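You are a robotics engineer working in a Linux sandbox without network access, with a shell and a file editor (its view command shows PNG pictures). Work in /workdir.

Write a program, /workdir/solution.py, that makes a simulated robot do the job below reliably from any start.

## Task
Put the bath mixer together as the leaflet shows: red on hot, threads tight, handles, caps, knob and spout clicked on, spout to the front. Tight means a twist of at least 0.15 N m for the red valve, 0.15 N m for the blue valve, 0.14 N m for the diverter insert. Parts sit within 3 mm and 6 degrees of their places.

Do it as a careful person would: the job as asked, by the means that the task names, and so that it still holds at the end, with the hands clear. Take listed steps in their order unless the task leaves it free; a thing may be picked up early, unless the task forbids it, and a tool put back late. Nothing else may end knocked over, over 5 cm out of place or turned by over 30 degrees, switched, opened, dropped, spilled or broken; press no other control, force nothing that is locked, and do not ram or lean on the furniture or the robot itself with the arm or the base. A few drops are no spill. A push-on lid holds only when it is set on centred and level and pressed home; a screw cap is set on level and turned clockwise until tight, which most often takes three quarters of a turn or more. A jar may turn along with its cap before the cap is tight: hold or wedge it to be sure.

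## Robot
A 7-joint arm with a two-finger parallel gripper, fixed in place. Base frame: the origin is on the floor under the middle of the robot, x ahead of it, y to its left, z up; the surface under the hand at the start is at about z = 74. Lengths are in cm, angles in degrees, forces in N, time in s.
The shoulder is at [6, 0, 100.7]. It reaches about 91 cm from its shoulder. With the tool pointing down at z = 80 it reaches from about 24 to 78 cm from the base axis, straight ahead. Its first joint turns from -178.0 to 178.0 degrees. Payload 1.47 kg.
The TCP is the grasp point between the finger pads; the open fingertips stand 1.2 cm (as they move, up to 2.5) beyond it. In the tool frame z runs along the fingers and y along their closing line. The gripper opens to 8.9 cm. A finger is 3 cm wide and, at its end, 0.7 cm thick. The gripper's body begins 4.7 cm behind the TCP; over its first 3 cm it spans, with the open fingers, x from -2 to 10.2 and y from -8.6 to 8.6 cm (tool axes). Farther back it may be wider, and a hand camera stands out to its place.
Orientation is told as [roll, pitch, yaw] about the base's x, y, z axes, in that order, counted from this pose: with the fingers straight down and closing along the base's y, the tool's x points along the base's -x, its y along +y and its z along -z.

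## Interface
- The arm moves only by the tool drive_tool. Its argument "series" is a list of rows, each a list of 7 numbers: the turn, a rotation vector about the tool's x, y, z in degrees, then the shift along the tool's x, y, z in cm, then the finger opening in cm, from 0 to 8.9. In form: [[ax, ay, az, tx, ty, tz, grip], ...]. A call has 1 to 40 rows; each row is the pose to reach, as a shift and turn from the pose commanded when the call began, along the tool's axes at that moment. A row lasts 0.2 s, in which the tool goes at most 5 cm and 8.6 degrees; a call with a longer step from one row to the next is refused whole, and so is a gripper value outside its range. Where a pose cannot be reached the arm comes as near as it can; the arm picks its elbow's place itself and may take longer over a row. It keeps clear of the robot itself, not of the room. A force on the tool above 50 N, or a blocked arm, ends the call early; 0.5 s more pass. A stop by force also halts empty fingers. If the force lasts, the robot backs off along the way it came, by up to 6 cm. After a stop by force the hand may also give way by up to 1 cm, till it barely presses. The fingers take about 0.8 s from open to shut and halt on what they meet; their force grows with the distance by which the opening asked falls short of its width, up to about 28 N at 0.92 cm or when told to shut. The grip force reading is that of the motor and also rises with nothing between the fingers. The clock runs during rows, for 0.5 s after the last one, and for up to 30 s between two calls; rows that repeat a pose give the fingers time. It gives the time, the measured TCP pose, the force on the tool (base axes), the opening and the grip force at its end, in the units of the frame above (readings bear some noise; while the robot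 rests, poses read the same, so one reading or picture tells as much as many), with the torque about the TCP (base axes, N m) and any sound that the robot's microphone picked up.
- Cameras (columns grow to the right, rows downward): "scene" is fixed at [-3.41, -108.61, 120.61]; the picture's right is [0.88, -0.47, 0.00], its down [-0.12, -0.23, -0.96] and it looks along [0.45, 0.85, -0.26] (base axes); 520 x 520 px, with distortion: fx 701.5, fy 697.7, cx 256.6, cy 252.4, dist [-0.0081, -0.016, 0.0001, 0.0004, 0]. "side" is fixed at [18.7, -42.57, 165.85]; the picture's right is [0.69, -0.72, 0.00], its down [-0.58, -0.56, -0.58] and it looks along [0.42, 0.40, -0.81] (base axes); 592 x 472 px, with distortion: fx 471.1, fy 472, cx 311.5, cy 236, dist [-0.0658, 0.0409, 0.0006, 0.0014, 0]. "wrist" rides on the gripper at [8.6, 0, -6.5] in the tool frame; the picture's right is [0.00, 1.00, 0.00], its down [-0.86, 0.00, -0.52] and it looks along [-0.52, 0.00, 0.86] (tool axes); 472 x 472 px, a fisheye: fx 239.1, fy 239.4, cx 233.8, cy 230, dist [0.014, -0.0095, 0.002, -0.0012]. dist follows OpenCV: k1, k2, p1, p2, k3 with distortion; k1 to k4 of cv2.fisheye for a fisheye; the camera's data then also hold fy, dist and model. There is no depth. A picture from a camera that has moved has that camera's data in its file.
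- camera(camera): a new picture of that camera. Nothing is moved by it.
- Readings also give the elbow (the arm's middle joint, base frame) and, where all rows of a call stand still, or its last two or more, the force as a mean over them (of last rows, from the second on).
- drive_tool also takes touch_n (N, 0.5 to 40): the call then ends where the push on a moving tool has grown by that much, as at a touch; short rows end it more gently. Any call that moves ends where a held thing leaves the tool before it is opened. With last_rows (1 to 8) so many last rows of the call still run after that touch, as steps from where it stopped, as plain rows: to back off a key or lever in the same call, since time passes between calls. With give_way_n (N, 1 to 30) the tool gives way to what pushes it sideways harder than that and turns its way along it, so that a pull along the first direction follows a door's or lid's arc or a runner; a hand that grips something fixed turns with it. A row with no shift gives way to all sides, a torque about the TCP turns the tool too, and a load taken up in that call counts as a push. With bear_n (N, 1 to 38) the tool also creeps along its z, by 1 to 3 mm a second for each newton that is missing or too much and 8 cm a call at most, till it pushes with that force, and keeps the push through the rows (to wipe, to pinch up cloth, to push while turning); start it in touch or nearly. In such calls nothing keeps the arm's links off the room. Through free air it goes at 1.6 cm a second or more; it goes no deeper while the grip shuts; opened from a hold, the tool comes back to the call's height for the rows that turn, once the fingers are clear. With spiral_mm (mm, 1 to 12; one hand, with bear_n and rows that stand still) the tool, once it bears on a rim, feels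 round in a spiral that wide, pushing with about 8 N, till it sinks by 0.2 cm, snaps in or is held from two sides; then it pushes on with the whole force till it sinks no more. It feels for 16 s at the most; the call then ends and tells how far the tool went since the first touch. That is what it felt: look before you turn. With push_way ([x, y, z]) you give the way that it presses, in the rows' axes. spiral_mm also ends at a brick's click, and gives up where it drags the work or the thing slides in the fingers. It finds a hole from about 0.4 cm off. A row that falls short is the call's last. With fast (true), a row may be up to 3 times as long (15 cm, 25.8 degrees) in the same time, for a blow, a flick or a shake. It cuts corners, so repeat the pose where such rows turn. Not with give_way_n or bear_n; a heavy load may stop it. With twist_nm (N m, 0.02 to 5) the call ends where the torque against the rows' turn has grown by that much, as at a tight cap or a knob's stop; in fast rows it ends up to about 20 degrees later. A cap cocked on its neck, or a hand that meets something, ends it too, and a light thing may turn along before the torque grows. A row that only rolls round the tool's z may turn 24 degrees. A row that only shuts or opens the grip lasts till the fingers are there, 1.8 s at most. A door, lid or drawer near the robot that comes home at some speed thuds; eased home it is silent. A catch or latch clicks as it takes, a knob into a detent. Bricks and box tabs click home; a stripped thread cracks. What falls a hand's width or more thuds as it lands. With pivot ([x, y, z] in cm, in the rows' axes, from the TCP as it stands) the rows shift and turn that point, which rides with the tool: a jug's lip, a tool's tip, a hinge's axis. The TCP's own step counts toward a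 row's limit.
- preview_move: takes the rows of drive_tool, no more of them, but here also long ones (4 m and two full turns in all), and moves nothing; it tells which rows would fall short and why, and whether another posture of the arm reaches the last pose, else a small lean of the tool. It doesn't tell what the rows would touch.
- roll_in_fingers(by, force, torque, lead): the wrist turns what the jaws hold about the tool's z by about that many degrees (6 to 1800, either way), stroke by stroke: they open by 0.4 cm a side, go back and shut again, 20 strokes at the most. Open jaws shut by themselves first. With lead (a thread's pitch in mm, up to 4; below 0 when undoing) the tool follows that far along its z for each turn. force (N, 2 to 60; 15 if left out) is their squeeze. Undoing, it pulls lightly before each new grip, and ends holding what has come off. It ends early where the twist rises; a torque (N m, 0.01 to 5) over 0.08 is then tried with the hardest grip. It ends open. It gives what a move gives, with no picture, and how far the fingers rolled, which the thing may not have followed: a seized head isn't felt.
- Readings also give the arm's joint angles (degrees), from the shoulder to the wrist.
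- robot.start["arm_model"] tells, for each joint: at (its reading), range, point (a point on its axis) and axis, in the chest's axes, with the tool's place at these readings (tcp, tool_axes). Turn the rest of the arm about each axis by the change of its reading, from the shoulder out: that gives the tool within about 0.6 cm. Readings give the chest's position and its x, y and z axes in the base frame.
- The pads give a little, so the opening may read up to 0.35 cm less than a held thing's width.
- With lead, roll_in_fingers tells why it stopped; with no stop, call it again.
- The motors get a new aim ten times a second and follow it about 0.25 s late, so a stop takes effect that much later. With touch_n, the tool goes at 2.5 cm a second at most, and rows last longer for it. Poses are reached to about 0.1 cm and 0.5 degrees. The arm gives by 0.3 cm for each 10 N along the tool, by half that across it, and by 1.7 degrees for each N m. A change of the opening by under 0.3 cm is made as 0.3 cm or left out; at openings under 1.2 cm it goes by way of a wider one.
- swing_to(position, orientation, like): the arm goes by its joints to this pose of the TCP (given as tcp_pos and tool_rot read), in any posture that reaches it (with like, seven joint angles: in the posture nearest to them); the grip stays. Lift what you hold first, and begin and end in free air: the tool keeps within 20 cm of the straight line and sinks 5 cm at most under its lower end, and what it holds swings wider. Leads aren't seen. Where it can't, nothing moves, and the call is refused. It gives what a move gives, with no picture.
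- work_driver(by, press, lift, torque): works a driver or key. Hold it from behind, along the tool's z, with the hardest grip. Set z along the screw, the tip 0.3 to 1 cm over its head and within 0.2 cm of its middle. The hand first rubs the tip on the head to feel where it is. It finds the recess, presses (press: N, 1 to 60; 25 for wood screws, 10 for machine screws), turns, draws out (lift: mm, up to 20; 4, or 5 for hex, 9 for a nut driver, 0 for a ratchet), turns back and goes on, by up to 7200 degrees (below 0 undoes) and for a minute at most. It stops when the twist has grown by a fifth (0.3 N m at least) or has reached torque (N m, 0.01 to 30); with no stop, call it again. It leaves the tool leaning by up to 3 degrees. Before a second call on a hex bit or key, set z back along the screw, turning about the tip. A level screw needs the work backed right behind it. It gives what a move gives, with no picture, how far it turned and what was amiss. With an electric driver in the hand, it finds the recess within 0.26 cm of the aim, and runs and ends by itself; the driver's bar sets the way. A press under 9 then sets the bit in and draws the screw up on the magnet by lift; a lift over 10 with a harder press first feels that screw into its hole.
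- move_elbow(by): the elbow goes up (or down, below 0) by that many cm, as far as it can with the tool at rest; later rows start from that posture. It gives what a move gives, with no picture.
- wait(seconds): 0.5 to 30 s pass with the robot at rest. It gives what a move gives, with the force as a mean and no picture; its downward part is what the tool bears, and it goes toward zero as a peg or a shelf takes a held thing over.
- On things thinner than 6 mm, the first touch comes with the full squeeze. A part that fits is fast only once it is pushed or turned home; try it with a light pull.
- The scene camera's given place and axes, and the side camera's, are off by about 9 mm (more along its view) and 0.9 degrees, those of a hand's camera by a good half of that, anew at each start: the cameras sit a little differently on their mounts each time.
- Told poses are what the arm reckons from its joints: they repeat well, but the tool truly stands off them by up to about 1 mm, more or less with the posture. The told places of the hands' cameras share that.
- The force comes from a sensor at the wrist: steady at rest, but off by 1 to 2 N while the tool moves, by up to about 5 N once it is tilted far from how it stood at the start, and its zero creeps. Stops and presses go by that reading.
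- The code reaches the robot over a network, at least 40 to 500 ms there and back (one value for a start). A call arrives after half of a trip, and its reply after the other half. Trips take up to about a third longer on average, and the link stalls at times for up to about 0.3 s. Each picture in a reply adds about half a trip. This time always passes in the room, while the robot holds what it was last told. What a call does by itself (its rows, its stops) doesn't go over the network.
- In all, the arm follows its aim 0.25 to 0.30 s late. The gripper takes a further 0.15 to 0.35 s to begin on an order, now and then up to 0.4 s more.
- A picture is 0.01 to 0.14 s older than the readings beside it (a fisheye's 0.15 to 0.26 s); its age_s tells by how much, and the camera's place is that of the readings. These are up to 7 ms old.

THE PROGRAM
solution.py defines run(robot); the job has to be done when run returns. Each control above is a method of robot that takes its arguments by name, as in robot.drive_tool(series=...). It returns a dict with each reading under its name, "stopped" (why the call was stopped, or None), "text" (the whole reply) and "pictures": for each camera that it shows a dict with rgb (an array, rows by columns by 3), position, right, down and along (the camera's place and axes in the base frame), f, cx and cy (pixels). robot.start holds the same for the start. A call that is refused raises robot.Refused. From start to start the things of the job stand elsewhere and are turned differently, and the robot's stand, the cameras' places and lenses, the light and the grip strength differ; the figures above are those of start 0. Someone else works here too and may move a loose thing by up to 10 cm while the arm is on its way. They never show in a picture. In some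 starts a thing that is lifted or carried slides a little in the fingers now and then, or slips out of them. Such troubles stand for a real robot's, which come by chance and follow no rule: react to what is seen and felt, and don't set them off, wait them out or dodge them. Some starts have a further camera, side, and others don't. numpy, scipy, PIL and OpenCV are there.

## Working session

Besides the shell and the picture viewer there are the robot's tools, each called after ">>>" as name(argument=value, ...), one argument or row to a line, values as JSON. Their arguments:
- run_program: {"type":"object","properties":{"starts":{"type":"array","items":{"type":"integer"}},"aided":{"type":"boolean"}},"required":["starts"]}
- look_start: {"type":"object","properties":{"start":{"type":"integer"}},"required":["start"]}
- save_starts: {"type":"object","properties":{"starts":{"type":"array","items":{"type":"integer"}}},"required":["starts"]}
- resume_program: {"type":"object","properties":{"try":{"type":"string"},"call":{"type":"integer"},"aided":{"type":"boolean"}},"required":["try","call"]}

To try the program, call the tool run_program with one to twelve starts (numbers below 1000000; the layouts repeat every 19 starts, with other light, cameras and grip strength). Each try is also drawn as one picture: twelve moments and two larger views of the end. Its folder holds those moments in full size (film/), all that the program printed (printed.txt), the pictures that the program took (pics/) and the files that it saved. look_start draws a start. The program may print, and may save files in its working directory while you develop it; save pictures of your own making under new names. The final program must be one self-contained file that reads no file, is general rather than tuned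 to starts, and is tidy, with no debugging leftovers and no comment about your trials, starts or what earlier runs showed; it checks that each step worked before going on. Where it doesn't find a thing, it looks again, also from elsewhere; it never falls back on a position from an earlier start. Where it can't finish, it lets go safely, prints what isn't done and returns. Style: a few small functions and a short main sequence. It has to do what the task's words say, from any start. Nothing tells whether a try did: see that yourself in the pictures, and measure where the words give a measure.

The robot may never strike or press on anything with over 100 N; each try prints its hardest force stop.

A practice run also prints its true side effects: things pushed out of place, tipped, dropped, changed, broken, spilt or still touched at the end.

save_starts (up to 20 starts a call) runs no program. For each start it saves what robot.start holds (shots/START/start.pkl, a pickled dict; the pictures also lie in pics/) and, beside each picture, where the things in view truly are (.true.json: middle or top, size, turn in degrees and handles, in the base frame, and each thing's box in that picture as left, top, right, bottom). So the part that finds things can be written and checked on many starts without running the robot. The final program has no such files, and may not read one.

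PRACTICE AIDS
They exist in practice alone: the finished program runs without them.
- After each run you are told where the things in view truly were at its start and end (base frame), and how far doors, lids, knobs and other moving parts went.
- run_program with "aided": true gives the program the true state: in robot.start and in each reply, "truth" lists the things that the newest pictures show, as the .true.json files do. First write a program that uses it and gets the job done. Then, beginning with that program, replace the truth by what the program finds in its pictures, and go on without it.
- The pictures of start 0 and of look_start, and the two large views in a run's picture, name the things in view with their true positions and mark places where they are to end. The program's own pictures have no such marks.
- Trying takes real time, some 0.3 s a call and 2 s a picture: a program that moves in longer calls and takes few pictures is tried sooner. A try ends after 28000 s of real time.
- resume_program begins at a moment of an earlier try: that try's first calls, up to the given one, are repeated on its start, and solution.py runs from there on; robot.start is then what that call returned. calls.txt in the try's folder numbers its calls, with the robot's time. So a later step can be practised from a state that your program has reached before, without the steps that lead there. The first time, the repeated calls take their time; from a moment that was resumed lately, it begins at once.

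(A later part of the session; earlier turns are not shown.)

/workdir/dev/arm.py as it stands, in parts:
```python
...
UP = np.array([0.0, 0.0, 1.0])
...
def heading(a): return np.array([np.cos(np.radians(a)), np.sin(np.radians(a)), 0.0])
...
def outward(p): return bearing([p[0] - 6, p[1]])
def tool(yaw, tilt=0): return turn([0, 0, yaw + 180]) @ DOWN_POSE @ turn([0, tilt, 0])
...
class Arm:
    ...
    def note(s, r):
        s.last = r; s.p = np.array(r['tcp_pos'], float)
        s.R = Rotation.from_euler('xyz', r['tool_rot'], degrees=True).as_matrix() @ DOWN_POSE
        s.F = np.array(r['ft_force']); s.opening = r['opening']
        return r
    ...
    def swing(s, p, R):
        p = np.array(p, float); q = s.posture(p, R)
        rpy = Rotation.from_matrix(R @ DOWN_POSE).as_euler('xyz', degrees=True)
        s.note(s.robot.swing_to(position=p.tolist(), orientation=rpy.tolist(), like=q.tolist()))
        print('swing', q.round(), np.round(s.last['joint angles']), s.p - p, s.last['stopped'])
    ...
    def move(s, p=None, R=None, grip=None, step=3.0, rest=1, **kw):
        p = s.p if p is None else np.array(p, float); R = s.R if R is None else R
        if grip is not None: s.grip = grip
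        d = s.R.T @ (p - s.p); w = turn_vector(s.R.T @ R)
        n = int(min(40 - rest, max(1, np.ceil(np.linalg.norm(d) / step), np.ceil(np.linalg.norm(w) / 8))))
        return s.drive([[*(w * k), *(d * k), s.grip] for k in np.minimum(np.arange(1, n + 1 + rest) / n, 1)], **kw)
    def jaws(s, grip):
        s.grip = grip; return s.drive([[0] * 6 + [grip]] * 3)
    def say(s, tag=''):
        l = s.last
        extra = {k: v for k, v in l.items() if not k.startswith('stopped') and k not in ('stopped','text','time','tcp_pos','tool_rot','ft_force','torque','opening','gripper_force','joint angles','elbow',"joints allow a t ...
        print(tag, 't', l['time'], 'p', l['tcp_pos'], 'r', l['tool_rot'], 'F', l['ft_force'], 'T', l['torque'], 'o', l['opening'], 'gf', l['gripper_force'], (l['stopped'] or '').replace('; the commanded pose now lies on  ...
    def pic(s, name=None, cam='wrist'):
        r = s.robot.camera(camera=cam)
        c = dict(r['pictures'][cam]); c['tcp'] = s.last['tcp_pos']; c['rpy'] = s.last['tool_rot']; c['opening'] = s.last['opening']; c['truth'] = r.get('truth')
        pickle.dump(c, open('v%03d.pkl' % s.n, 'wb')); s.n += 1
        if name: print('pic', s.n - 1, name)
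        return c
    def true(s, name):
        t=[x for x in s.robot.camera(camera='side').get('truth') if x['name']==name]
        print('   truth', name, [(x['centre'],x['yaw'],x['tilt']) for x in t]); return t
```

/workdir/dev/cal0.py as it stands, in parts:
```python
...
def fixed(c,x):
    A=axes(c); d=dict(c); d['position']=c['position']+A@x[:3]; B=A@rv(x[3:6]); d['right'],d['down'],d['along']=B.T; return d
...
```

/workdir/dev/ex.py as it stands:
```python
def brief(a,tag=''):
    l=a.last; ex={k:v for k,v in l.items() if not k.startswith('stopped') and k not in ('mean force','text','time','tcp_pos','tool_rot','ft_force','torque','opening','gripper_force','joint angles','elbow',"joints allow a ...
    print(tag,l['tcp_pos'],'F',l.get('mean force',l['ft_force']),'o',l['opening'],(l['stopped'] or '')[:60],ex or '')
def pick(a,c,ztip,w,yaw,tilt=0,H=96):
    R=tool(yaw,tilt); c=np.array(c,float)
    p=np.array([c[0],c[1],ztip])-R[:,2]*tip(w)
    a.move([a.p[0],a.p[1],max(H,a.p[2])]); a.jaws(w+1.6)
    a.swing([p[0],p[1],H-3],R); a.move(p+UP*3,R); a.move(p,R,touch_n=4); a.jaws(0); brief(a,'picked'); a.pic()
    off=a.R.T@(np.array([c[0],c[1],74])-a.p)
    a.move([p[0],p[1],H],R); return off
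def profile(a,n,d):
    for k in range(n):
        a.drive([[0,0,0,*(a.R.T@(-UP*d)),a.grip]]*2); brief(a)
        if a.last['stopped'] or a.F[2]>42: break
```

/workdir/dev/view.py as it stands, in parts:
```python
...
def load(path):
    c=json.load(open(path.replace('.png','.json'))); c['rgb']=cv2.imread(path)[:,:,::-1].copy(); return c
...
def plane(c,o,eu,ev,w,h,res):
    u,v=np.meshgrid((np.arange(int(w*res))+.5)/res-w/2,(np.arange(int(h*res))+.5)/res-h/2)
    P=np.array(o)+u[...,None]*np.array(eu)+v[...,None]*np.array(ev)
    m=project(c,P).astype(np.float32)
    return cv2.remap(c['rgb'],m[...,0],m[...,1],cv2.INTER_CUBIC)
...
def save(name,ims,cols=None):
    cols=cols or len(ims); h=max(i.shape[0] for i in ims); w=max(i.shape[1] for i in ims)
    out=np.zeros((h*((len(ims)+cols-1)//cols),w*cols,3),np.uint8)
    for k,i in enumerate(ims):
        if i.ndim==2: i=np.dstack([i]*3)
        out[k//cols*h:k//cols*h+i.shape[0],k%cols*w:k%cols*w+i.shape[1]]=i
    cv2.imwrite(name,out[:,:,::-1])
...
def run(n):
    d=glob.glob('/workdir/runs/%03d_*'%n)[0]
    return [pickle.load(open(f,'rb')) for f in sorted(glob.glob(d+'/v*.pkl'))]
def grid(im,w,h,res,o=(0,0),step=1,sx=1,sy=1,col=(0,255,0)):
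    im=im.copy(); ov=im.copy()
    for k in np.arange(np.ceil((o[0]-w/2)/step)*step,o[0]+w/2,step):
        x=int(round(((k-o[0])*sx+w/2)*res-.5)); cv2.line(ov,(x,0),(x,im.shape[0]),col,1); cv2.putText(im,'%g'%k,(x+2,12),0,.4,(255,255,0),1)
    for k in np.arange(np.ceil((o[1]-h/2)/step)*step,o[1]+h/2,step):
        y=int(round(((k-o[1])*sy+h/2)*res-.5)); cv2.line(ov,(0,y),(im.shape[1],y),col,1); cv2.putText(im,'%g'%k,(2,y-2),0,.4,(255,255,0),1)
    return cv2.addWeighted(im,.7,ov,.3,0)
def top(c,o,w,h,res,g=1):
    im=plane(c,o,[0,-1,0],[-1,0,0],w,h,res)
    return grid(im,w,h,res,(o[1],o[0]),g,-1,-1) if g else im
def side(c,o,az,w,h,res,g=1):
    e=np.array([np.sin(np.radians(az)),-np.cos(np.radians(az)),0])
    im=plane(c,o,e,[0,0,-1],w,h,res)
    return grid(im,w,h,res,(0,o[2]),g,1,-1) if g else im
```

>>> resume_program(
  try="012_start3",
  call=72,
  aided=true,
)

```text
start 3: the program ran to its end; ended at 322 s after 74 calls; force stops 0; side effects: none; picture: runs/013_start3/film.png
truly, at the start (base frame, cm): chrome shroud middle [40.3, 34.6, 75.1], turned -114.0 degrees; chrome shroud middle [42.9, 0.9, 75.1], turned 144.0 degrees; spout ring middle [76.0, -11.8, 74.5], turned -92.0 degrees; red valve middle [56.2, 8.8, 75.2], turned -136.0 degrees; blue valve middle [39.8, 12.6, 75.2], turned -166.0 degrees; red cross handle middle [49.4, -25.8, 75.3], turned -74.0 degrees; blue cross handle middle [69.1, -29.5, 75.3], turned -69.0 degrees; red index cap middle [57.2, -5.1, 74.8], turned -70.0 degrees; blue index cap middle [58.4, -15.5, 74.8], turned 84.0 degrees; diverter insert middle [76.0, 16.5, 75.2], turned -115.0 degrees; diverter knob middle [63.8, 29.0, 75.2], turned -79.0 degrees; swan spout middle [69.1, -20.1, 80.5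], turned -92.0 degrees; valve holder middle [65.7, 21.1, 75.2], turned -87.0 degrees; spout holder middle [69.3, -20.1, 76.9], turned -92.0 degrees; leaflet middle [89.8, 5.3, 87.3], turned -91.0 degrees
truly, at the end (base frame, cm): chrome shroud middle [40.3, 34.6, 75.1], turned -114.0 degrees; chrome shroud middle [67.1, -8.4, 83.9], turned 94.0 degrees; spout ring middle [76.0, -11.8, 74.5], turned -92.0 degrees; red valve middle [56.2, 8.8, 75.2], turned -136.0 degrees; red cross handle middle [67.0, -8.5, 86.5], turned -90.0 degrees; blue cross handle middle [69.1, -29.5, 75.3], turned -69.0 degrees; red index cap middle [67.0, -8.5, 88.1], turned -15.0 degrees; blue index cap middle [58.4, -15.5, 74.8], turned 84.0 degrees; diverter insert middle [76.0, 16.5, 75.2], turned -115.0 degrees; diverter knob middle [63.8, 29.0, 75.2], turned -79.0 degrees; swan spout middle [69.1, -20.1, 80.5], turned -92.0 degrees; spout holder middle [69.3, -20.1, 76.9], turned -92.0 degrees; leaflet middle [89.8, 5.3, 87.3], turned -91.0 degrees; valve holder middle [65.7, 21.1, 75.2], turned -87.0 degrees
79]
 [67.05, -8.38, 85.62] F [-0.8, 0.2, 2.8] o 4.07  
 [67.06, -8.39, 85.61] F [-2.4, 0.3, 5.7] o 4.07  
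 [67.07, -8.41, 85.6] F [-3.2, 0.3, 7.2] o 4.07  
   truth chrome shroud [([40.3, 34.6, 75.1], -114.0, 0), ([67.1, -8.4, 83.9], 94.0, 0)]
swing [-31.   9.   0. 113.   0.  59.  -2.] [-29.   9.  -2. 113.   0.  58.  -2.] [ 0.07  0.   -0.05] None
picked [49.35, -25.81, 77.25] F [-0.3, 0.08, 0.57] o 4.72  
swing [-8. 30.  0. 82.  0. 68. 37.] [-8. 30. -0. 82.  0. 68. 37.] [-0.03 -0.12 -0.03] None
handle [66.92, -8.51, 89.79] F [0.7, 1.4, -0.2] o 4.72 stopped in row 13: the force on the tool changed by as much  
[66.99 -8.47 86.54]
   truth red cross handle [([67.0, -8.6, 87.9], -90.0, 0)]
 [66.93, -8.53, 89.8] F [0.1, 2.6, 1.6] o 4.72  
 [66.95, -8.53, 89.78] F [-0.8, 2.7, 4.1] o 4.72  
 [66.94, -8.53, 89.78] F [-0.2, 2.5, 5.3] o 4.72  
 [66.94, -8.51, 89.75] F [-0.6, 2.7, 6.3] o 4.72  
 [66.91, -8.48, 89.03] F [1.0, 2.6, 0.8] o 4.72  
 [66.94, -8.47, 88.96] F [1.1, 2.7, 1.3] o 4.72  
 [66.91, -8.49, 88.78] F [1.2, 2.5, 1.0] o 4.72  
 [66.94, -8.46, 88.68] F [1.2, 2.6, 1.2] o 4.72  
 [66.95, -8.48, 88.47] F [1.1, 2.5, 1.2] o 4.72  
 [66.94, -8.47, 88.44] F [0.3, 2.7, 2.5] o 4.72  
 [66.95, -8.47, 88.44] F [-1.1, 2.9, 5.6] o 4.72  
 [66.95, -8.47, 88.44] F [-1.9, 3.0, 6.9] o 4.72  
 [66.95, -8.47, 88.44] F [-1.5, 2.9, 8.9] o 4.72  
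 [66.95, -8.47, 88.44] F [-2.3, 2.8, 10.4] o 4.72  
   truth red cross handle [([67.0, -8.5, 86.5], -90.0, 0)]
swing [ -6.  10.   0. 111.   0.  59.  94.] [ -4.  10.  -2. 110.   0.  59.  94.] [ 0.03 -0.03  0.04] None
picked [57.15, -5.09, 77.3] F [-0.25, -0.04, 0.74] o 2.25  
swing [-8. 30.  0. 79.  0. 71. 37.] [-9. 29.  2. 80. -1. 70. 38.] [-0.    0.   -0.02] None
cap [67.01, -8.47, 90.76] F [-0.3, -0.2, 1.4] o 2.25 stopped in row 17: the force on the tool changed by as much  
[67.03 -8.48 87.46]
   truth red index cap [([67.0, -8.5, 88.2], -15.0, 0)]
 [66.99, -8.47, 90.75] F [-0.4, -0.1, 3.7] o 2.25  
 [67.03, -8.47, 90.75] F [-0.8, -0.2, 5.0] o 2.25  
 [67.02, -8.49, 90.74] F [0.0, 0.3, 5.9] o 2.25  
 [67.05, -8.5, 90.74] F [-0.8, -0.1, 8.4] o 2.25  
 [67.06, -8.5, 90.73] F [-2.2, -0.2, 10.1] o 2.25  
 [67.03, -8.49, 90.64] F [-3.8, -0.1, 11.9] o 2.25  {'heard': 'snap'}
 [67.03, -8.49, 90.64] F [-3.7, 0.2, 13.3] o 2.25  
 [67.03, -8.49, 90.64] F [-5.1, 0.4, 15.9] o 2.25  
 [67.03, -8.49, 90.64] F [-6.2, 0.4, 17.3] o 2.25  
 [67.03, -8.48, 90.64] F [-7.5, 0.7, 20.1] o 2.25  
   truth red index cap [([67.0, -8.5, 88.1], -15.0, 0)]
```

```bash
cd /workdir/runs/013*; cat printed.txt | grep -v swing | head -40
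```

```text
picked [42.88, 0.92, 76.81] F [-0.19, 0.23, 0.58] o 4.07  
 [66.98, -8.36, 88.06] F [-0.1, 0.0, 0.2] o 4.07  
shroud [67.03, -8.38, 85.6] F [-0.3, 0.0, 0.8] o 4.07 stopped in row 11: the force on the tool changed by as much  
[67.   -8.41 82.79]
 [67.05, -8.38, 85.62] F [-0.8, 0.2, 2.8] o 4.07  
 [67.06, -8.39, 85.61] F [-2.4, 0.3, 5.7] o 4.07  
 [67.07, -8.41, 85.6] F [-3.2, 0.3, 7.2] o 4.07  
   truth chrome shroud [([40.3, 34.6, 75.1], -114.0, 0), ([67.1, -8.4, 83.9], 94.0, 0)]
picked [49.35, -25.81, 77.25] F [-0.3, 0.08, 0.57] o 4.72  
handle [66.92, -8.51, 89.79] F [0.7, 1.4, -0.2] o 4.72 stopped in row 13: the force on the tool changed by as much  
[66.99 -8.47 86.54]
   truth red cross handle [([67.0, -8.6, 87.9], -90.0, 0)]
 [66.93, -8.53, 89.8] F [0.1, 2.6, 1.6] o 4.72  
 [66.95, -8.53, 89.78] F [-0.8, 2.7, 4.1] o 4.72  
 [66.94, -8.53, 89.78] F [-0.2, 2.5, 5.3] o 4.72  
 [66.94, -8.51, 89.75] F [-0.6, 2.7, 6.3] o 4.72  
 [66.91, -8.48, 89.03] F [1.0, 2.6, 0.8] o 4.72  
 [66.94, -8.47, 88.96] F [1.1, 2.7, 1.3] o 4.72  
 [66.91, -8.49, 88.78] F [1.2, 2.5, 1.0] o 4.72  
 [66.94, -8.46, 88.68] F [1.2, 2.6, 1.2] o 4.72  
 [66.95, -8.48, 88.47] F [1.1, 2.5, 1.2] o 4.72  
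 [66.94, -8.47, 88.44] F [0.3, 2.7, 2.5] o 4.72  
 [66.95, -8.47, 88.44] F [-1.1, 2.9, 5.6] o 4.72  
 [66.95, -8.47, 88.44] F [-1.9, 3.0, 6.9] o 4.72  
 [66.95, -8.47, 88.44] F [-1.5, 2.9, 8.9] o 4.72  
 [66.95, -8.47, 88.44] F [-2.3, 2.8, 10.4] o 4.72  
   truth red cross handle [([67.0, -8.5, 86.5], -90.0, 0)]
picked [57.15, -5.09, 77.3] F [-0.25, -0.04, 0.74] o 2.25  
cap [67.01, -8.47, 90.76] F [-0.3, -0.2, 1.4] o 2.25 stopped in row 17: the force on the tool changed by as much  
[67.03 -8.48 87.46]
   truth red index cap [([67.0, -8.5, 88.2], -15.0, 0)]
 [66.99, -8.47, 90.75] F [-0.4, -0.1, 3.7] o 2.25  
 [67.03, -8.47, 90.75] F [-0.8, -0.2, 5.0] o 2.25  
 [67.02, -8.49, 90.74] F [0.0, 0.3, 5.9] o 2.25  
 [67.05, -8.5, 90.74] F [-0.8, -0.1, 8.4] o 2.25  
 [67.06, -8.5, 90.73] F [-2.2, -0.2, 10.1] o 2.25  
 [67.03, -8.49, 90.64] F [-3.8, -0.1, 11.9] o 2.25  {'heard': 'snap'}
 [67.03, -8.49, 90.64] F [-3.7, 0.2, 13.3] o 2.25  
 [67.03, -8.49, 90.64] F [-5.1, 0.4, 15.9] o 2.25  
 [67.03, -8.49, 90.64] F [-6.2, 0.4, 17.3] o 2.25  
```

```bash
cd /workdir/dev; python3 -c "
from view import *
cs=run(13); c0=run(10)
def cr(c): return cv2.resize(c['rgb'][::-1,::-1][40:300,108:368],(380,380),interpolation=cv2.INTER_CUBIC)
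save('/tmp/a.png',[cr(c) for c in [c0[1],c0[3],c0[4],c0[6],run(11)[0]]+cs],5)
"; grep -n camera ../runs/013_start3/calls.txt | tail -12 | tr '\n' ' '
```

```text
90:90 244.7 s camera 97:97 257.8 s camera 100:100 262.8 s camera 102:102 266.2 s camera 103:103 266.5 s camera 119:119 285.8 s camera 126:126 297.5 s camera 129:129 302.1 s camera 131:131 306.3 s camera 132:132 306.5 s camera 144:144 320.4 s camera 146:146 321.8 s camera 
```

View /tmp/a.png

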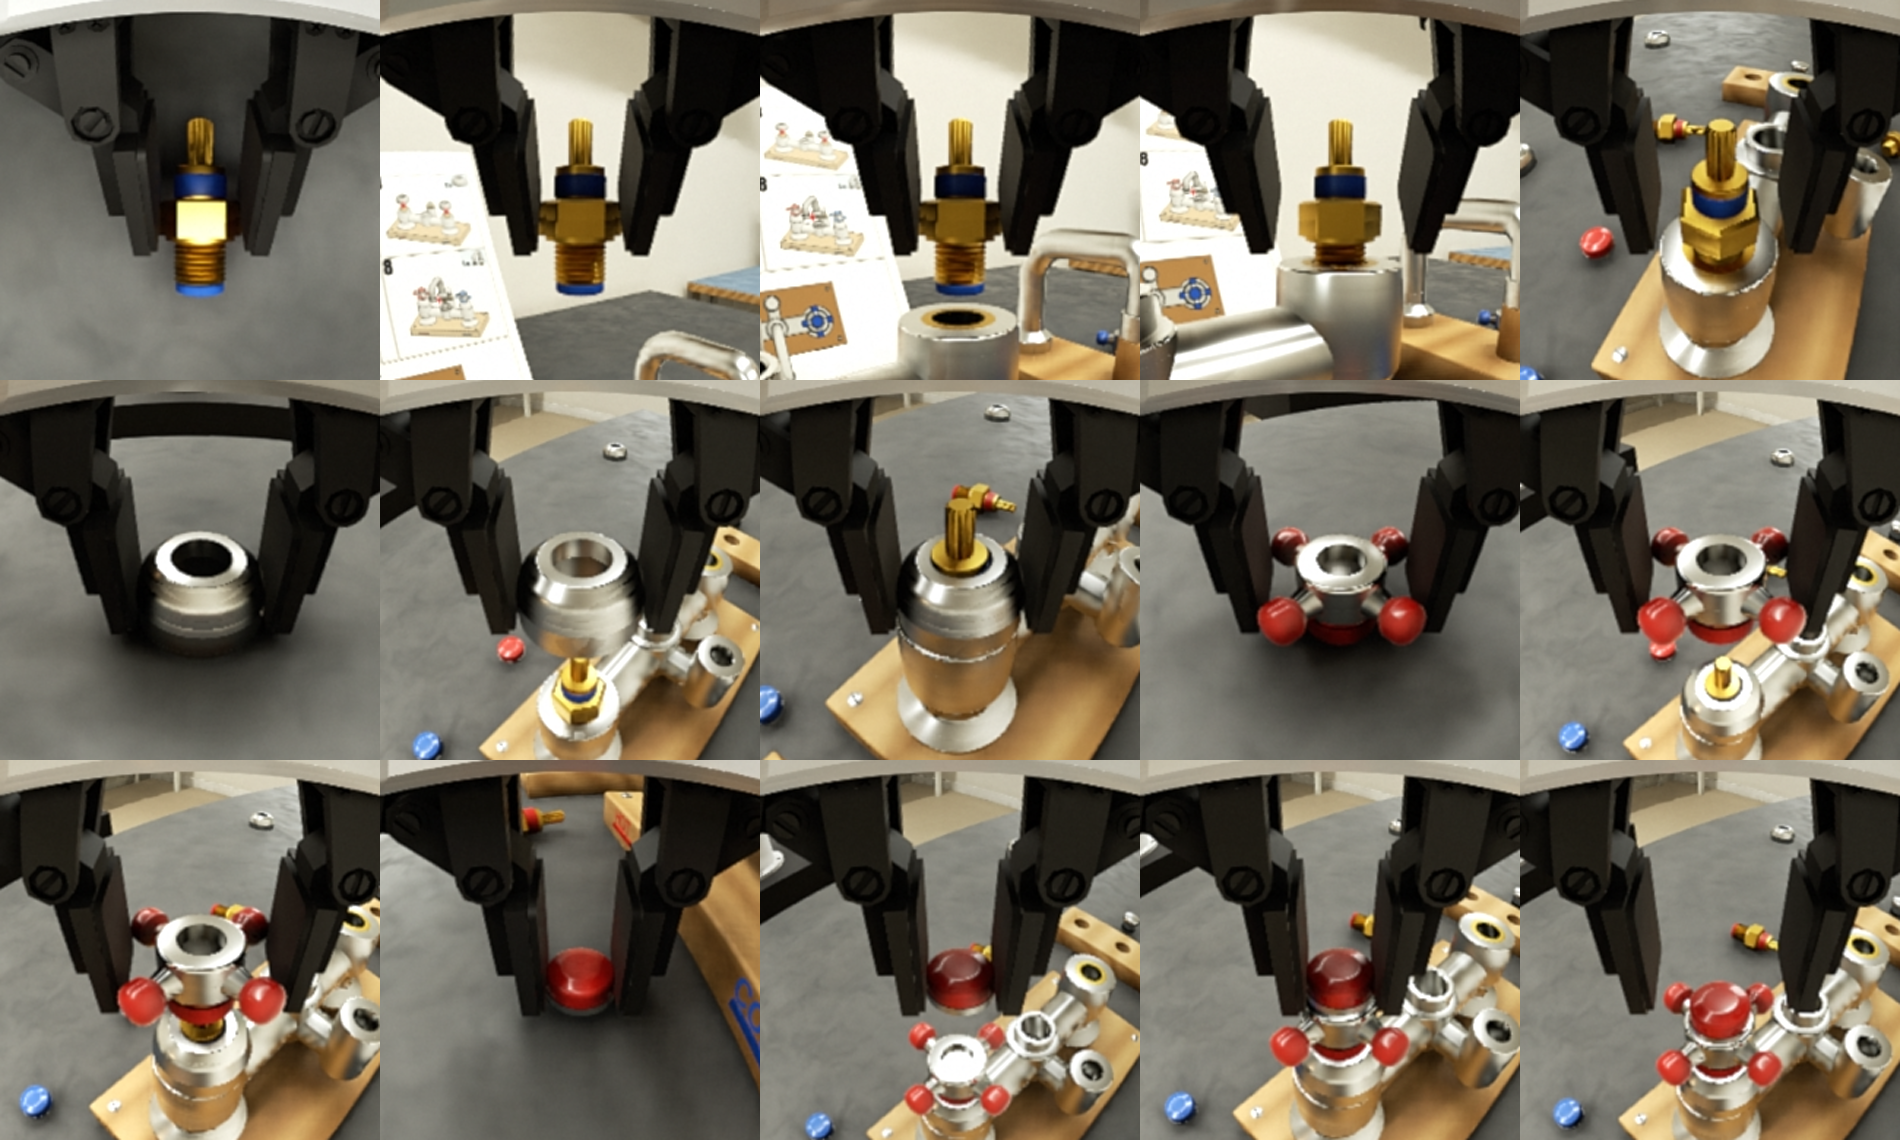

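```bash
cd /workdir/dev; cat > m2.py <<'EOF'
from cal0 import *
X=np.array([0.305,0.29,0.88,-0.5,0.24,0.29])
def ld(p):
    c=load(p)
    for k in ('position','right','down','along'): c[k]=np.array(c[k])
    return fixed(c,X)
cs=[fixed(c,X) for c in run(6)]
c=ld('../runs/003_start3/pics/022_wrist.png')
t=np.array([76,16.5,75.25]); e=np.array([np.cos(np.radians(75)),np.sin(np.radians(75)),0]); d=t-c['position']; n=np.cross(e,d); n/=np.linalg.norm(n)
a=grid(plane(c,t,e,n,7,7,85),7,7,85,step=.5)
b=side(cs[28],[69.1,-20.1,80.5],88,16,14,42)
save('/tmp/a.png',[a,b,top(cs[27],[69.1,-20.1,85],14,14,42)],3)
EOF
python3 m2.py
```

```text
(no output)
```

View /tmp/a.png

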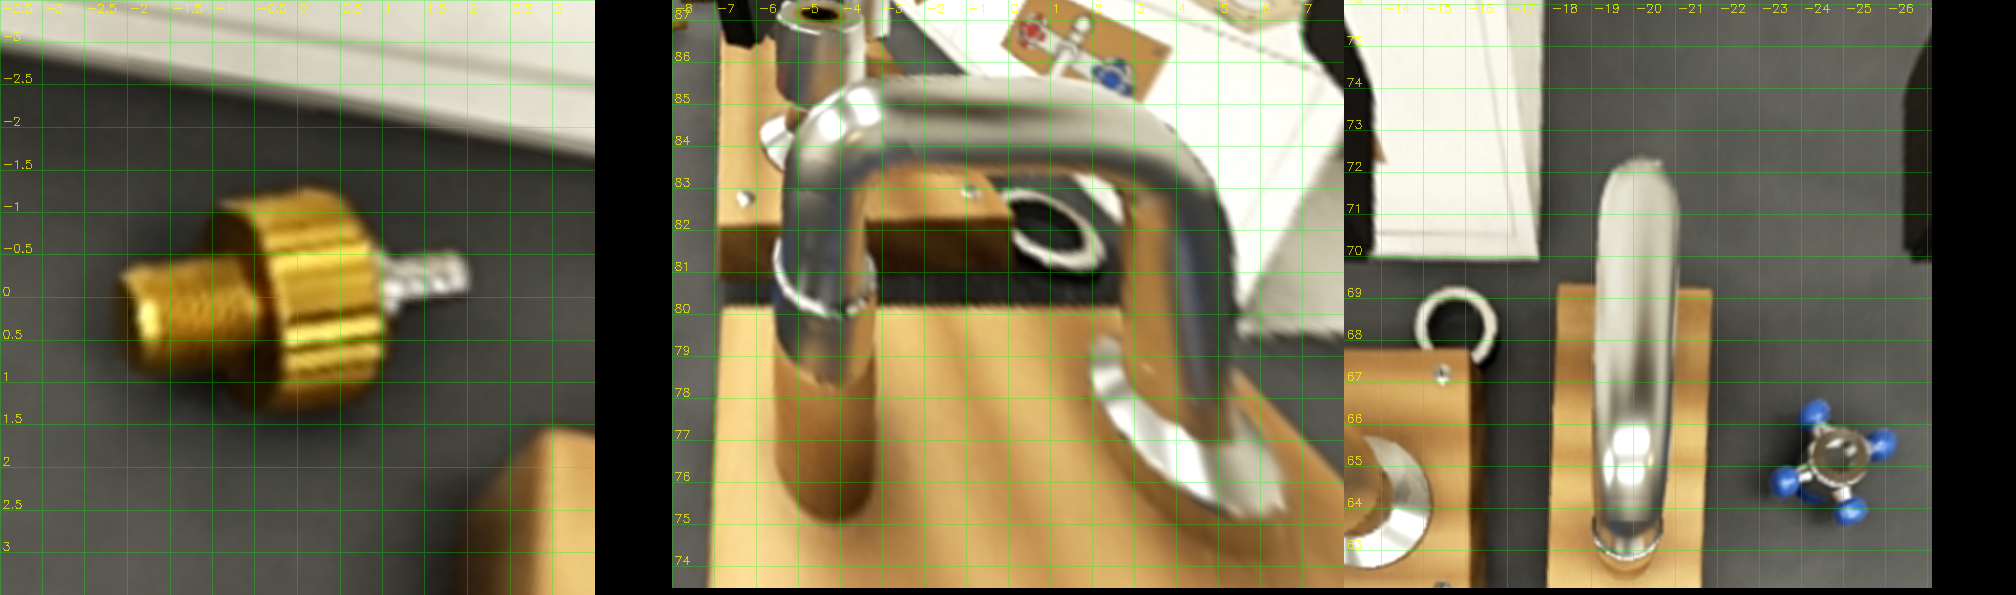

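```bash
cd /workdir/dev; cat >> m2.py <<'EOF'
for u,v in ((-1.93,.3),(2.0,-.3)):
    P=t+u*e+v*n; d=P-c['position']; print(c['position']+d*(75.25-c['position'][2])/d[2])
EOF
python3 m2.py
cat >> ex.py <<'EOF'
def press(a,top=45):
    while True:
        a.move(a.p-UP*1.5,step=.5,touch_n=6); brief(a,' press')
        if 'heard' in a.last or a.F[2]>top: break
def lay(c,ax,s,al,R,low=-1.0):
    A=c+ax*s+UP*low
    return A-R[:,2]*2.5+R[:,0]*1.5*np.sign(R[2,0])
EOF
cat > e10.py <<'EOF'
def run(robot):
    a = Arm(robot); a.grip=0
    press(a); a.jaws(6.2); a.true('red cross handle'); a.move([a.p[0],a.p[1],98]); a.jaws(4)
    c=np.array([76,16.5,75.25]); yaw=65; ax=heading(yaw)
    R=tool(yaw,15); p=lay(c,ax,-1.3,0,R)
    a.swing(p+UP*15,R); a.move(p+UP*3,R); a.pic(); a.move(p,R,touch_n=3); brief(a); a.jaws(0); brief(a); a.pic(); a.move(p+UP*17,R)
    c2=np.array([48,-8,75.25]); yaw=180; ax=heading(yaw)
    R=tool(160,15); ax=heading(160); p=lay(c2,ax,-1.3,0,R)
    a.swing(p+UP*15,R); a.move(p+UP*.5,R); a.move(p-UP*.3,R,touch_n=2); brief(a); a.jaws(4); a.move(p+UP*10,R); a.true('diverter insert')
    R=tool(-20,45); p=lay(c2,ax,2.9-2.05,45,R)
    a.swing(p+UP*10,R); a.move(p-R[:,2]*2,R); a.pic(); a.move(p,R,touch_n=3); a.jaws(0); brief(a); a.pic()
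    bottom=a.R.T@(c2-ax*2.05-a.p); a.move(p+UP*18,R); a.pic()
    port=np.array([71.57,-.98,82.75]); R=tool(150,-45)
    a.swing(port+UP*8-R@bottom,R); a.move(port+UP*.7-R@bottom,R,touch_n=3); brief(a); a.pic(); a.true('diverter insert')
    a.move(port-UP*1-R@bottom,R,step=.2,touch_n=3); brief(a); print(a.p+a.R@bottom); a.jaws(4); a.true('diverter insert')
    a.move(a.p-a.R[:,2]*4+UP*6); a.swing(port+UP*12,tool(135)); a.move(port+UP*(.85+2.5),touch_n=3); brief(a); a.pic()
    for k in range(4):
        a.note(robot.roll_in_fingers(by=540,force=20,torque=0.3,lead=2)); a.say(); a.true('diverter insert')
        if a.last['stopped']: break
    a.jaws(4); a.move(a.p+UP*10)
EOF
cat arm.py ex.py e10.py > ../solution.py
```

```text
[75.14224847 14.68532432 75.25      ]
[76.90004762 18.43385196 75.25      ]
```

>>> resume_program(
  try="013_start3",
  call=117,
  aided=true,
)

```text
start 3: the program did not end by itself; ended at 30237 s after 24566 calls; force stops 0; side effects: mx handle red is still touched; mx shroud is still touched; picture: runs/014_start3/film.png
truly, at the start (base frame, cm): chrome shroud middle [40.3, 34.6, 75.1], turned -114.0 degrees; chrome shroud middle [42.9, 0.9, 75.1], turned 144.0 degrees; spout ring middle [76.0, -11.8, 74.5], turned -92.0 degrees; red valve middle [56.2, 8.8, 75.2], turned -136.0 degrees; blue valve middle [39.8, 12.6, 75.2], turned -166.0 degrees; red cross handle middle [49.4, -25.8, 75.3], turned -74.0 degrees; blue cross handle middle [69.1, -29.5, 75.3], turned -69.0 degrees; red index cap middle [57.2, -5.1, 74.8], turned -70.0 degrees; blue index cap middle [58.4, -15.5, 74.8], turned 84.0 degrees; diverter insert middle [76.0, 16.5, 75.2], turned -115.0 degrees; diverter knob middle [63.8, 29.0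, 75.2], turned -79.0 degrees; swan spout middle [69.1, -20.1, 80.5], turned -92.0 degrees; valve holder middle [65.7, 21.1, 75.2], turned -87.0 degrees; spout holder middle [69.3, -20.1, 76.9], turned -92.0 degrees; leaflet middle [89.8, 5.3, 87.3], turned -91.0 degrees
truly, at the end (base frame, cm): chrome shroud middle [40.3, 34.6, 75.1], turned -114.0 degrees; chrome shroud middle [67.1, -8.4, 84.0], turned 91.0 degrees; spout ring middle [76.0, -11.8, 74.5], turned -92.0 degrees; red valve middle [56.2, 8.8, 75.2], turned -136.0 degrees; red cross handle middle [67.0, -8.5, 86.6], turned -89.0 degrees; blue cross handle middle [69.1, -29.5, 75.3], turned -69.0 degrees; red index cap middle [57.2, -5.1, 74.8], turned -70.0 degrees; blue index cap middle [58.4, -15.5, 74.8], turned 84.0 degrees; diverter insert middle [76.0, 16.5, 75.2], turned -115.0 degrees; diverter knob middle [63.8, 29.0, 75.2], turned -79.0 degrees; swan spout middle [69.1, -20.1, 80.5], turned -92.0 degrees; spout holder middle [69.3, -20.1, 76.9], turned -92.0 degrees; leaflet middle [89.8, 5.3, 87.3], turned -91.0 degrees; valve holder middle [65.7, 21.1, 75.2], turned -87.0 degrees
he force on the tool changed by as much a 
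 press [67.04, -8.36, 85.82] F [-8.9, 1.5, 5.0] o 4.68 stopped in row 2: the force on the tool changed by as much a 
 press [67.04, -8.36, 85.82] F [-9.0, 1.7, 5.0] o 4.68 stopped in row 2: the force on the tool changed by as much a 
 press [67.04, -8.36, 85.82] F [-8.9, 1.5, 5.0] o 4.68 stopped in row 2: the force on the tool changed by as much a 
 press [67.04, -8.36, 85.82] F [-8.9, 1.8, 5.1] o 4.68 stopped in row 2: the force on the tool changed by as much a 
 press [67.04, -8.36, 85.82] F [-8.8, 1.7, 5.2] o 4.68 stopped in row 2: the force on the tool changed by as much a 
 press [67.05, -8.36, 85.82] F [-8.8, 1.7, 5.1] o 4.68 stopped in row 2: the force on the tool changed by as much a 
 press [67.04, -8.36, 85.82] F [-9.0, 1.5, 5.2] o 4.68 stopped in row 2: the force on the tool changed by as much a 
 press [67.04, -8.36, 85.81] F [-9.2, 1.6, 5.4] o 4.68 stopped in row 2: the force on the tool changed by as much a 
 press [67.04, -8.36, 85.81] F [-8.9, 1.5, 5.2] o 4.68 stopped in row 2: the force on the tool changed by as much a 
 press [67.05, -8.36, 85.81] F [-9.0, 1.5, 5.3] o 4.68 stopped in row 2: the force on the tool changed by as much a 
 press [67.04, -8.36, 85.81] F [-9.0, 1.5, 5.2] o 4.68 stopped in row 2: the force on the tool changed by as much a 
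 press [67.04, -8.36, 85.81] F [-9.0, 1.4, 5.2] o 4.68 stopped in row 2: the force on the tool changed by as much a 
 press [67.04, -8.36, 85.81] F [-9.0, 1.5, 5.0] o 4.68 stopped in row 2: the force on the tool changed by as much a 
 press [67.04, -8.36, 85.81] F [-8.8, 1.5, 5.0] o 4.68 stopped in row 2: the force on the tool changed by as much a 
 press [67.04, -8.36, 85.81] F [-8.9, 1.3, 5.2] o 4.68 stopped in row 2: the force on the tool changed by as much a 
 press [67.04, -8.36, 85.81] F [-9.2, 1.4, 5.1] o 4.68 stopped in row 2: the force on the tool changed by as much a 
 press [67.04, -8.36, 85.81] F [-9.0, 1.6, 5.3] o 4.68 stopped in row 2: the force on the tool changed by as much a 
 press [67.04, -8.36, 85.81] F [-8.9, 1.6, 5.3] o 4.68 stopped in row 2: the force on the tool changed by as much a 
 press [67.05, -8.36, 85.81] F [-8.9, 1.5, 5.2] o 4.68 stopped in row 2: the force on the tool changed by as much a 
 press [67.04, -8.36, 85.81] F [-8.8, 1.6, 5.1] o 4.68 stopped in row 2: the force on the tool changed by as much a 
 press [67.04, -8.36, 85.81] F [-9.0, 1.5, 5.2] o 4.68 stopped in row 2: the force on the tool changed by as much a
```

```bash
cd /workdir/runs/014*; cat printed.txt | grep -v swing | head -12; tail -1 calls.txt
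```

```text
 press [66.94, -8.48, 88.45] F [0.0, 1.6, 1.0] o 4.72 stopped in row 2: the force on the tool changed by as much a 
 press [66.94, -8.47, 88.45] F [0.0, 1.2, 1.0] o 4.72 stopped in row 3: the force on the tool changed by as much a 
 press [66.94, -8.47, 88.45] F [0.1, 1.0, 0.9] o 4.72 stopped in row 3: the force on the tool changed by as much a 
 press [66.95, -8.47, 88.45] F [0.1, 0.8, 1.0] o 4.72 stopped in row 3: the force on the tool changed by as much a 
 press [66.95, -8.47, 88.45] F [0.2, 0.9, 0.9] o 4.72 stopped in row 3: the force on the tool changed by as much a 
 press [66.95, -8.47, 88.45] F [0.3, 0.8, 1.0] o 4.72 stopped in row 3: the force on the tool changed by as much a 
 press [66.95, -8.47, 88.45] F [0.2, 0.8, 1.1] o 4.72 stopped in row 3: the force on the tool changed by as much a 
 press [66.95, -8.48, 88.45] F [0.1, 0.8, 1.0] o 4.72 stopped in row 3: the force on the tool changed by as much a 
 press [66.95, -8.47, 88.45] F [0.2, 0.6, 1.1] o 4.72 stopped in row 3: the force on the tool changed by as much a 
 press [66.95, -8.47, 88.45] F [0.2, 0.7, 1.0] o 4.72 stopped in row 3: the force on the tool changed by as much a 
 press [66.95, -8.48, 88.45] F [0.4, 0.7, 0.9] o 4.72 stopped in row 3: the force on the tool changed by as much a 
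 press [66.95, -8.48, 88.45] F [0.0, 0.8, 1.0] o 4.72 stopped in row 3: the force on the tool changed by as much a 
24683 30236.6 s drive_tool
```

```bash
cd /workdir/runs; grep -c heard 014*/printed.txt; grep -n heard 014*/printed.txt | head -3; cd /workdir/dev; python3 - <<'EOF'
s=open('arm.py').read()
s=s.replace("""        s.last = r; s.p""","""        s.calls = getattr(s, 'calls', 0) + 1
        if s.calls > 250 or r['time'] - s.robot.start['time'] > 500: raise SystemError('watchdog')
        s.last = r; s.p""")
open('arm.py','w').write(s)
s=open('ex.py').read()
i=s.index('def press'); j=s.index('def lay')
s=s[:i]+'''def press(a):
    for f in (12,18,24,30,36,42):
        a.move(a.p-UP*4,step=.5,touch_n=f if f<41 else 40); brief(a,' press %d'%f)
        if 'heard' in a.last: break
'''+s[j:]
open('ex.py','w').write(s)
EOF
cat arm.py ex.py e10.py > ../solution.py; grep -n "while" ../solution.py
```

```text
0
```

>>> resume_program(
  try="013_start3",
  call=117,
  aided=true,
)

```text
start 3: the program ran to its end; ended at 368 s after 46 calls; force stops 1, the hardest at 50 N; side effects: none; picture: runs/015_start3/film.png
truly, at the start (base frame, cm): chrome shroud middle [40.3, 34.6, 75.1], turned -114.0 degrees; chrome shroud middle [42.9, 0.9, 75.1], turned 144.0 degrees; spout ring middle [76.0, -11.8, 74.5], turned -92.0 degrees; red valve middle [56.2, 8.8, 75.2], turned -136.0 degrees; blue valve middle [39.8, 12.6, 75.2], turned -166.0 degrees; red cross handle middle [49.4, -25.8, 75.3], turned -74.0 degrees; blue cross handle middle [69.1, -29.5, 75.3], turned -69.0 degrees; red index cap middle [57.2, -5.1, 74.8], turned -70.0 degrees; blue index cap middle [58.4, -15.5, 74.8], turned 84.0 degrees; diverter insert middle [76.0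, 16.5, 75.2], turned -115.0 degrees; diverter knob middle [63.8, 29.0, 75.2], turned -79.0 degrees; swan spout middle [69.1, -20.1, 80.5], turned -92.0 degrees; valve holder middle [65.7, 21.1, 75.2], turned -87.0 degrees; spout holder middle [69.3, -20.1, 76.9], turned -92.0 degrees; leaflet middle [89.8, 5.3, 87.3], turned -91.0 degrees
truly, at the end (base frame, cm): chrome shroud middle [40.3, 34.6, 75.1], turned -114.0 degrees; chrome shroud middle [67.1, -8.5, 83.9], turned 90.0 degrees; spout ring middle [76.0, -11.8, 74.5], turned -92.0 degrees; red valve middle [56.2, 8.8, 75.2], turned -136.0 degrees; red cross handle middle [67.0, -8.5, 86.5], turned -91.0 degrees; blue cross handle middle [69.1, -29.5, 75.3], turned -69.0 degrees; red index cap middle [57.2, -5.1, 74.8], turned -70.0 degrees; blue index cap middle [58.4, -15.5, 74.8], turned 84.0 degrees; diverter insert middle [76.2, 16.6, 75.2], turned -20.0 degrees; diverter knob middle [63.8, 29.0, 75.2], turned -79.0 degrees; swan spout middle [69.1, -20.1, 80.5], turned -92.0 degrees; leaflet middle [89.8, 5.3, 87.3], turned -91.0 degrees; spout holder middle [69.3, -20.1, 76.9], turned -92.0 degrees; valve holder middle [65.8, 21.1, 75.2], turned -87.0 degrees
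1] F [0.2, 2.7, 1.6] o 4.72 stopped in row 4: the force on the tool changed by as much a 
 press 24 [66.93, -8.44, 88.25] F [0.0, 2.6, 0.1] o 4.72 stopped in row 5: the force on the tool changed by as much a 
 press 30 [67.26, -8.74, 85.6] F [1.8, 0.8, 14.0] o 4.81  
 press 36 [67.26, -8.8, 85.1] F [-0.5, 1.3, 3.4] o 4.56 stopped in row 4: the force on the tool passed its limit at  {'stops so far': '1, the hardest at 50 N'}
 press 42 [67.29, -8.8, 85.09] F [-3.9, 2.2, 5.2] o 4.56 stopped in row 7: the force on the tool changed by as much a {'stops so far': '1, the hardest at 50 N'}
   truth red cross handle [([67.0, -8.5, 86.5], -91.0, 0)]
swing [  9.  48.   0.  57.  13.  67. -60.] [  9.  48.   1.  58.  13.  66. -60.] [ 0.01  0.04 -0.02] None
 [75.75, 15.97, 78.41] F [-0.6, -0.4, 1.6] o 4.03 stopped in row 2: the force on the tool changed by as much a {'stops so far': '1, the hardest at 50 N'}
 [75.88, 16.02, 79.0] F [-0.78, -0.49, 4.62] o 0.0 stopped in row 3: the held thing left the tool; the commande {'stops so far': '1, the hardest at 50 N'}
swing [ -12.    7.    0.  114.    2.   73. -173.] [ -13.    7.    1.  114.    2.   73. -173.] [-0.09 -0.05  0.01] None
 [48.43, -8.2, 76.8] F [-0.2, 0.0, 0.6] o 0.0  {'stops so far': '1, the hardest at 50 N'}
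   truth diverter insert [([76.2, 16.6, 75.2], -20.0, 90)]
swing [ -14.  -10.    0.  150. -143.    7.  147.] [  -8.  -10.   -7.  151. -140.    7.  143.] [-0.05  0.01 -0.01] None
 [46.48, -7.53, 77.12] F [0.13, -0.07, 0.38] o 0.0  {'stops so far': '1, the hardest at 50 N'}
swing [  3.  17.   0. 112. -65.  25. -92.] [  2.  17.   0. 112. -66.  25. -92.] [-0.03 -0.    0.04] None
 [70.02, 0.04, 86.99] F [0.3, -0.1, 0.4] o 0.0  {'stops so far': '1, the hardest at 50 N'}
   truth diverter insert [([76.2, 16.6, 75.2], -20.0, 90)]
 [70.0, 0.03, 85.59] F [-0.5, -0.3, 3.1] o 0.0  {'stops so far': '1, the hardest at 50 N'}
[71.59 -0.99 81.96]
   truth diverter insert [([76.2, 16.6, 75.2], -20.0, 90)]
swing [  -1.   40.    0.   63.    0.   77. -136.] [  -2.   40.    2.   63.   -1.   77. -135.] [0.02 0.06 0.09] None
 [71.57, -1.04, 85.99] F [-0.2, 0.0, 0.6] o 3.99  {'stops so far': '1, the hardest at 50 N'}
 t 363.9 p [71.57, -1.04, 86.02] r [-0.2, -0.1, -45.1] F [-0.2, -0.2, 0.7] T [0.02, -0.02, 0.01] o 0.0 gf 22.4 the jaws are shut, and hold nothing {'mean force': [-0.21, -0.07, 0.61], 'stops so far': '1, the hardest at 50 N', 'fingers rolled': 0.0, 'strokes': 0}
   truth diverter insert [([76.2, 16.6, 75.2], -20.0, 90)]
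```

```bash
cd /workdir/runs/015*; cat printed.txt | grep -v swing | head -8; tail -1 calls.txt
```

```text
 press 12 [66.95, -8.48, 88.41] F [-0.4, 2.6, 1.5] o 4.72 stopped in row 3: the force on the tool changed by as much a 
 press 18 [66.95, -8.49, 88.41] F [0.2, 2.7, 1.6] o 4.72 stopped in row 4: the force on the tool changed by as much a 
 press 24 [66.93, -8.44, 88.25] F [0.0, 2.6, 0.1] o 4.72 stopped in row 5: the force on the tool changed by as much a 
 press 30 [67.26, -8.74, 85.6] F [1.8, 0.8, 14.0] o 4.81  
 press 36 [67.26, -8.8, 85.1] F [-0.5, 1.3, 3.4] o 4.56 stopped in row 4: the force on the tool passed its limit at  {'stops so far': '1, the hardest at 50 N'}
 press 42 [67.29, -8.8, 85.09] F [-3.9, 2.2, 5.2] o 4.56 stopped in row 7: the force on the tool changed by as much a {'stops so far': '1, the hardest at 50 N'}
   truth red cross handle [([67.0, -8.5, 86.5], -91.0, 0)]
 [75.75, 15.97, 78.41] F [-0.6, -0.4, 1.6] o 4.03 stopped in row 2: the force on the tool changed by as much a {'stops so far': '1, the hardest at 50 N'}
163 368.0 s drive_tool
```

```bash
cd /workdir/dev; cat > e11.py <<'EOF'
def run(robot):
    a = Arm(robot)
    views=[(46,-28,10,25),(67,-33,-15,25),(72,-11,20,30),(48,0,-25,15),(72,11,-20,30),(66,33,15,25),(46,28,-10,25)]
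    if a.p[1]>0: views=views[::-1]
    for x,y,yw,t in views:
        p=np.array([x,y,97.]); a.swing(p,tool(outward(p)+yw,t)); a.pic()
    for yw in (100,0,-100):
        a.swing([62,3,94],tool(yw,0)); a.pic()
EOF
sed -i "s/^        print('swing'.*/        if np.linalg.norm(s.p - p) > .3: print('swing off', p, s.p, s.last['stopped'])/" arm.py
cat arm.py e11.py > ../solution.py
```

```text
(no output)
```

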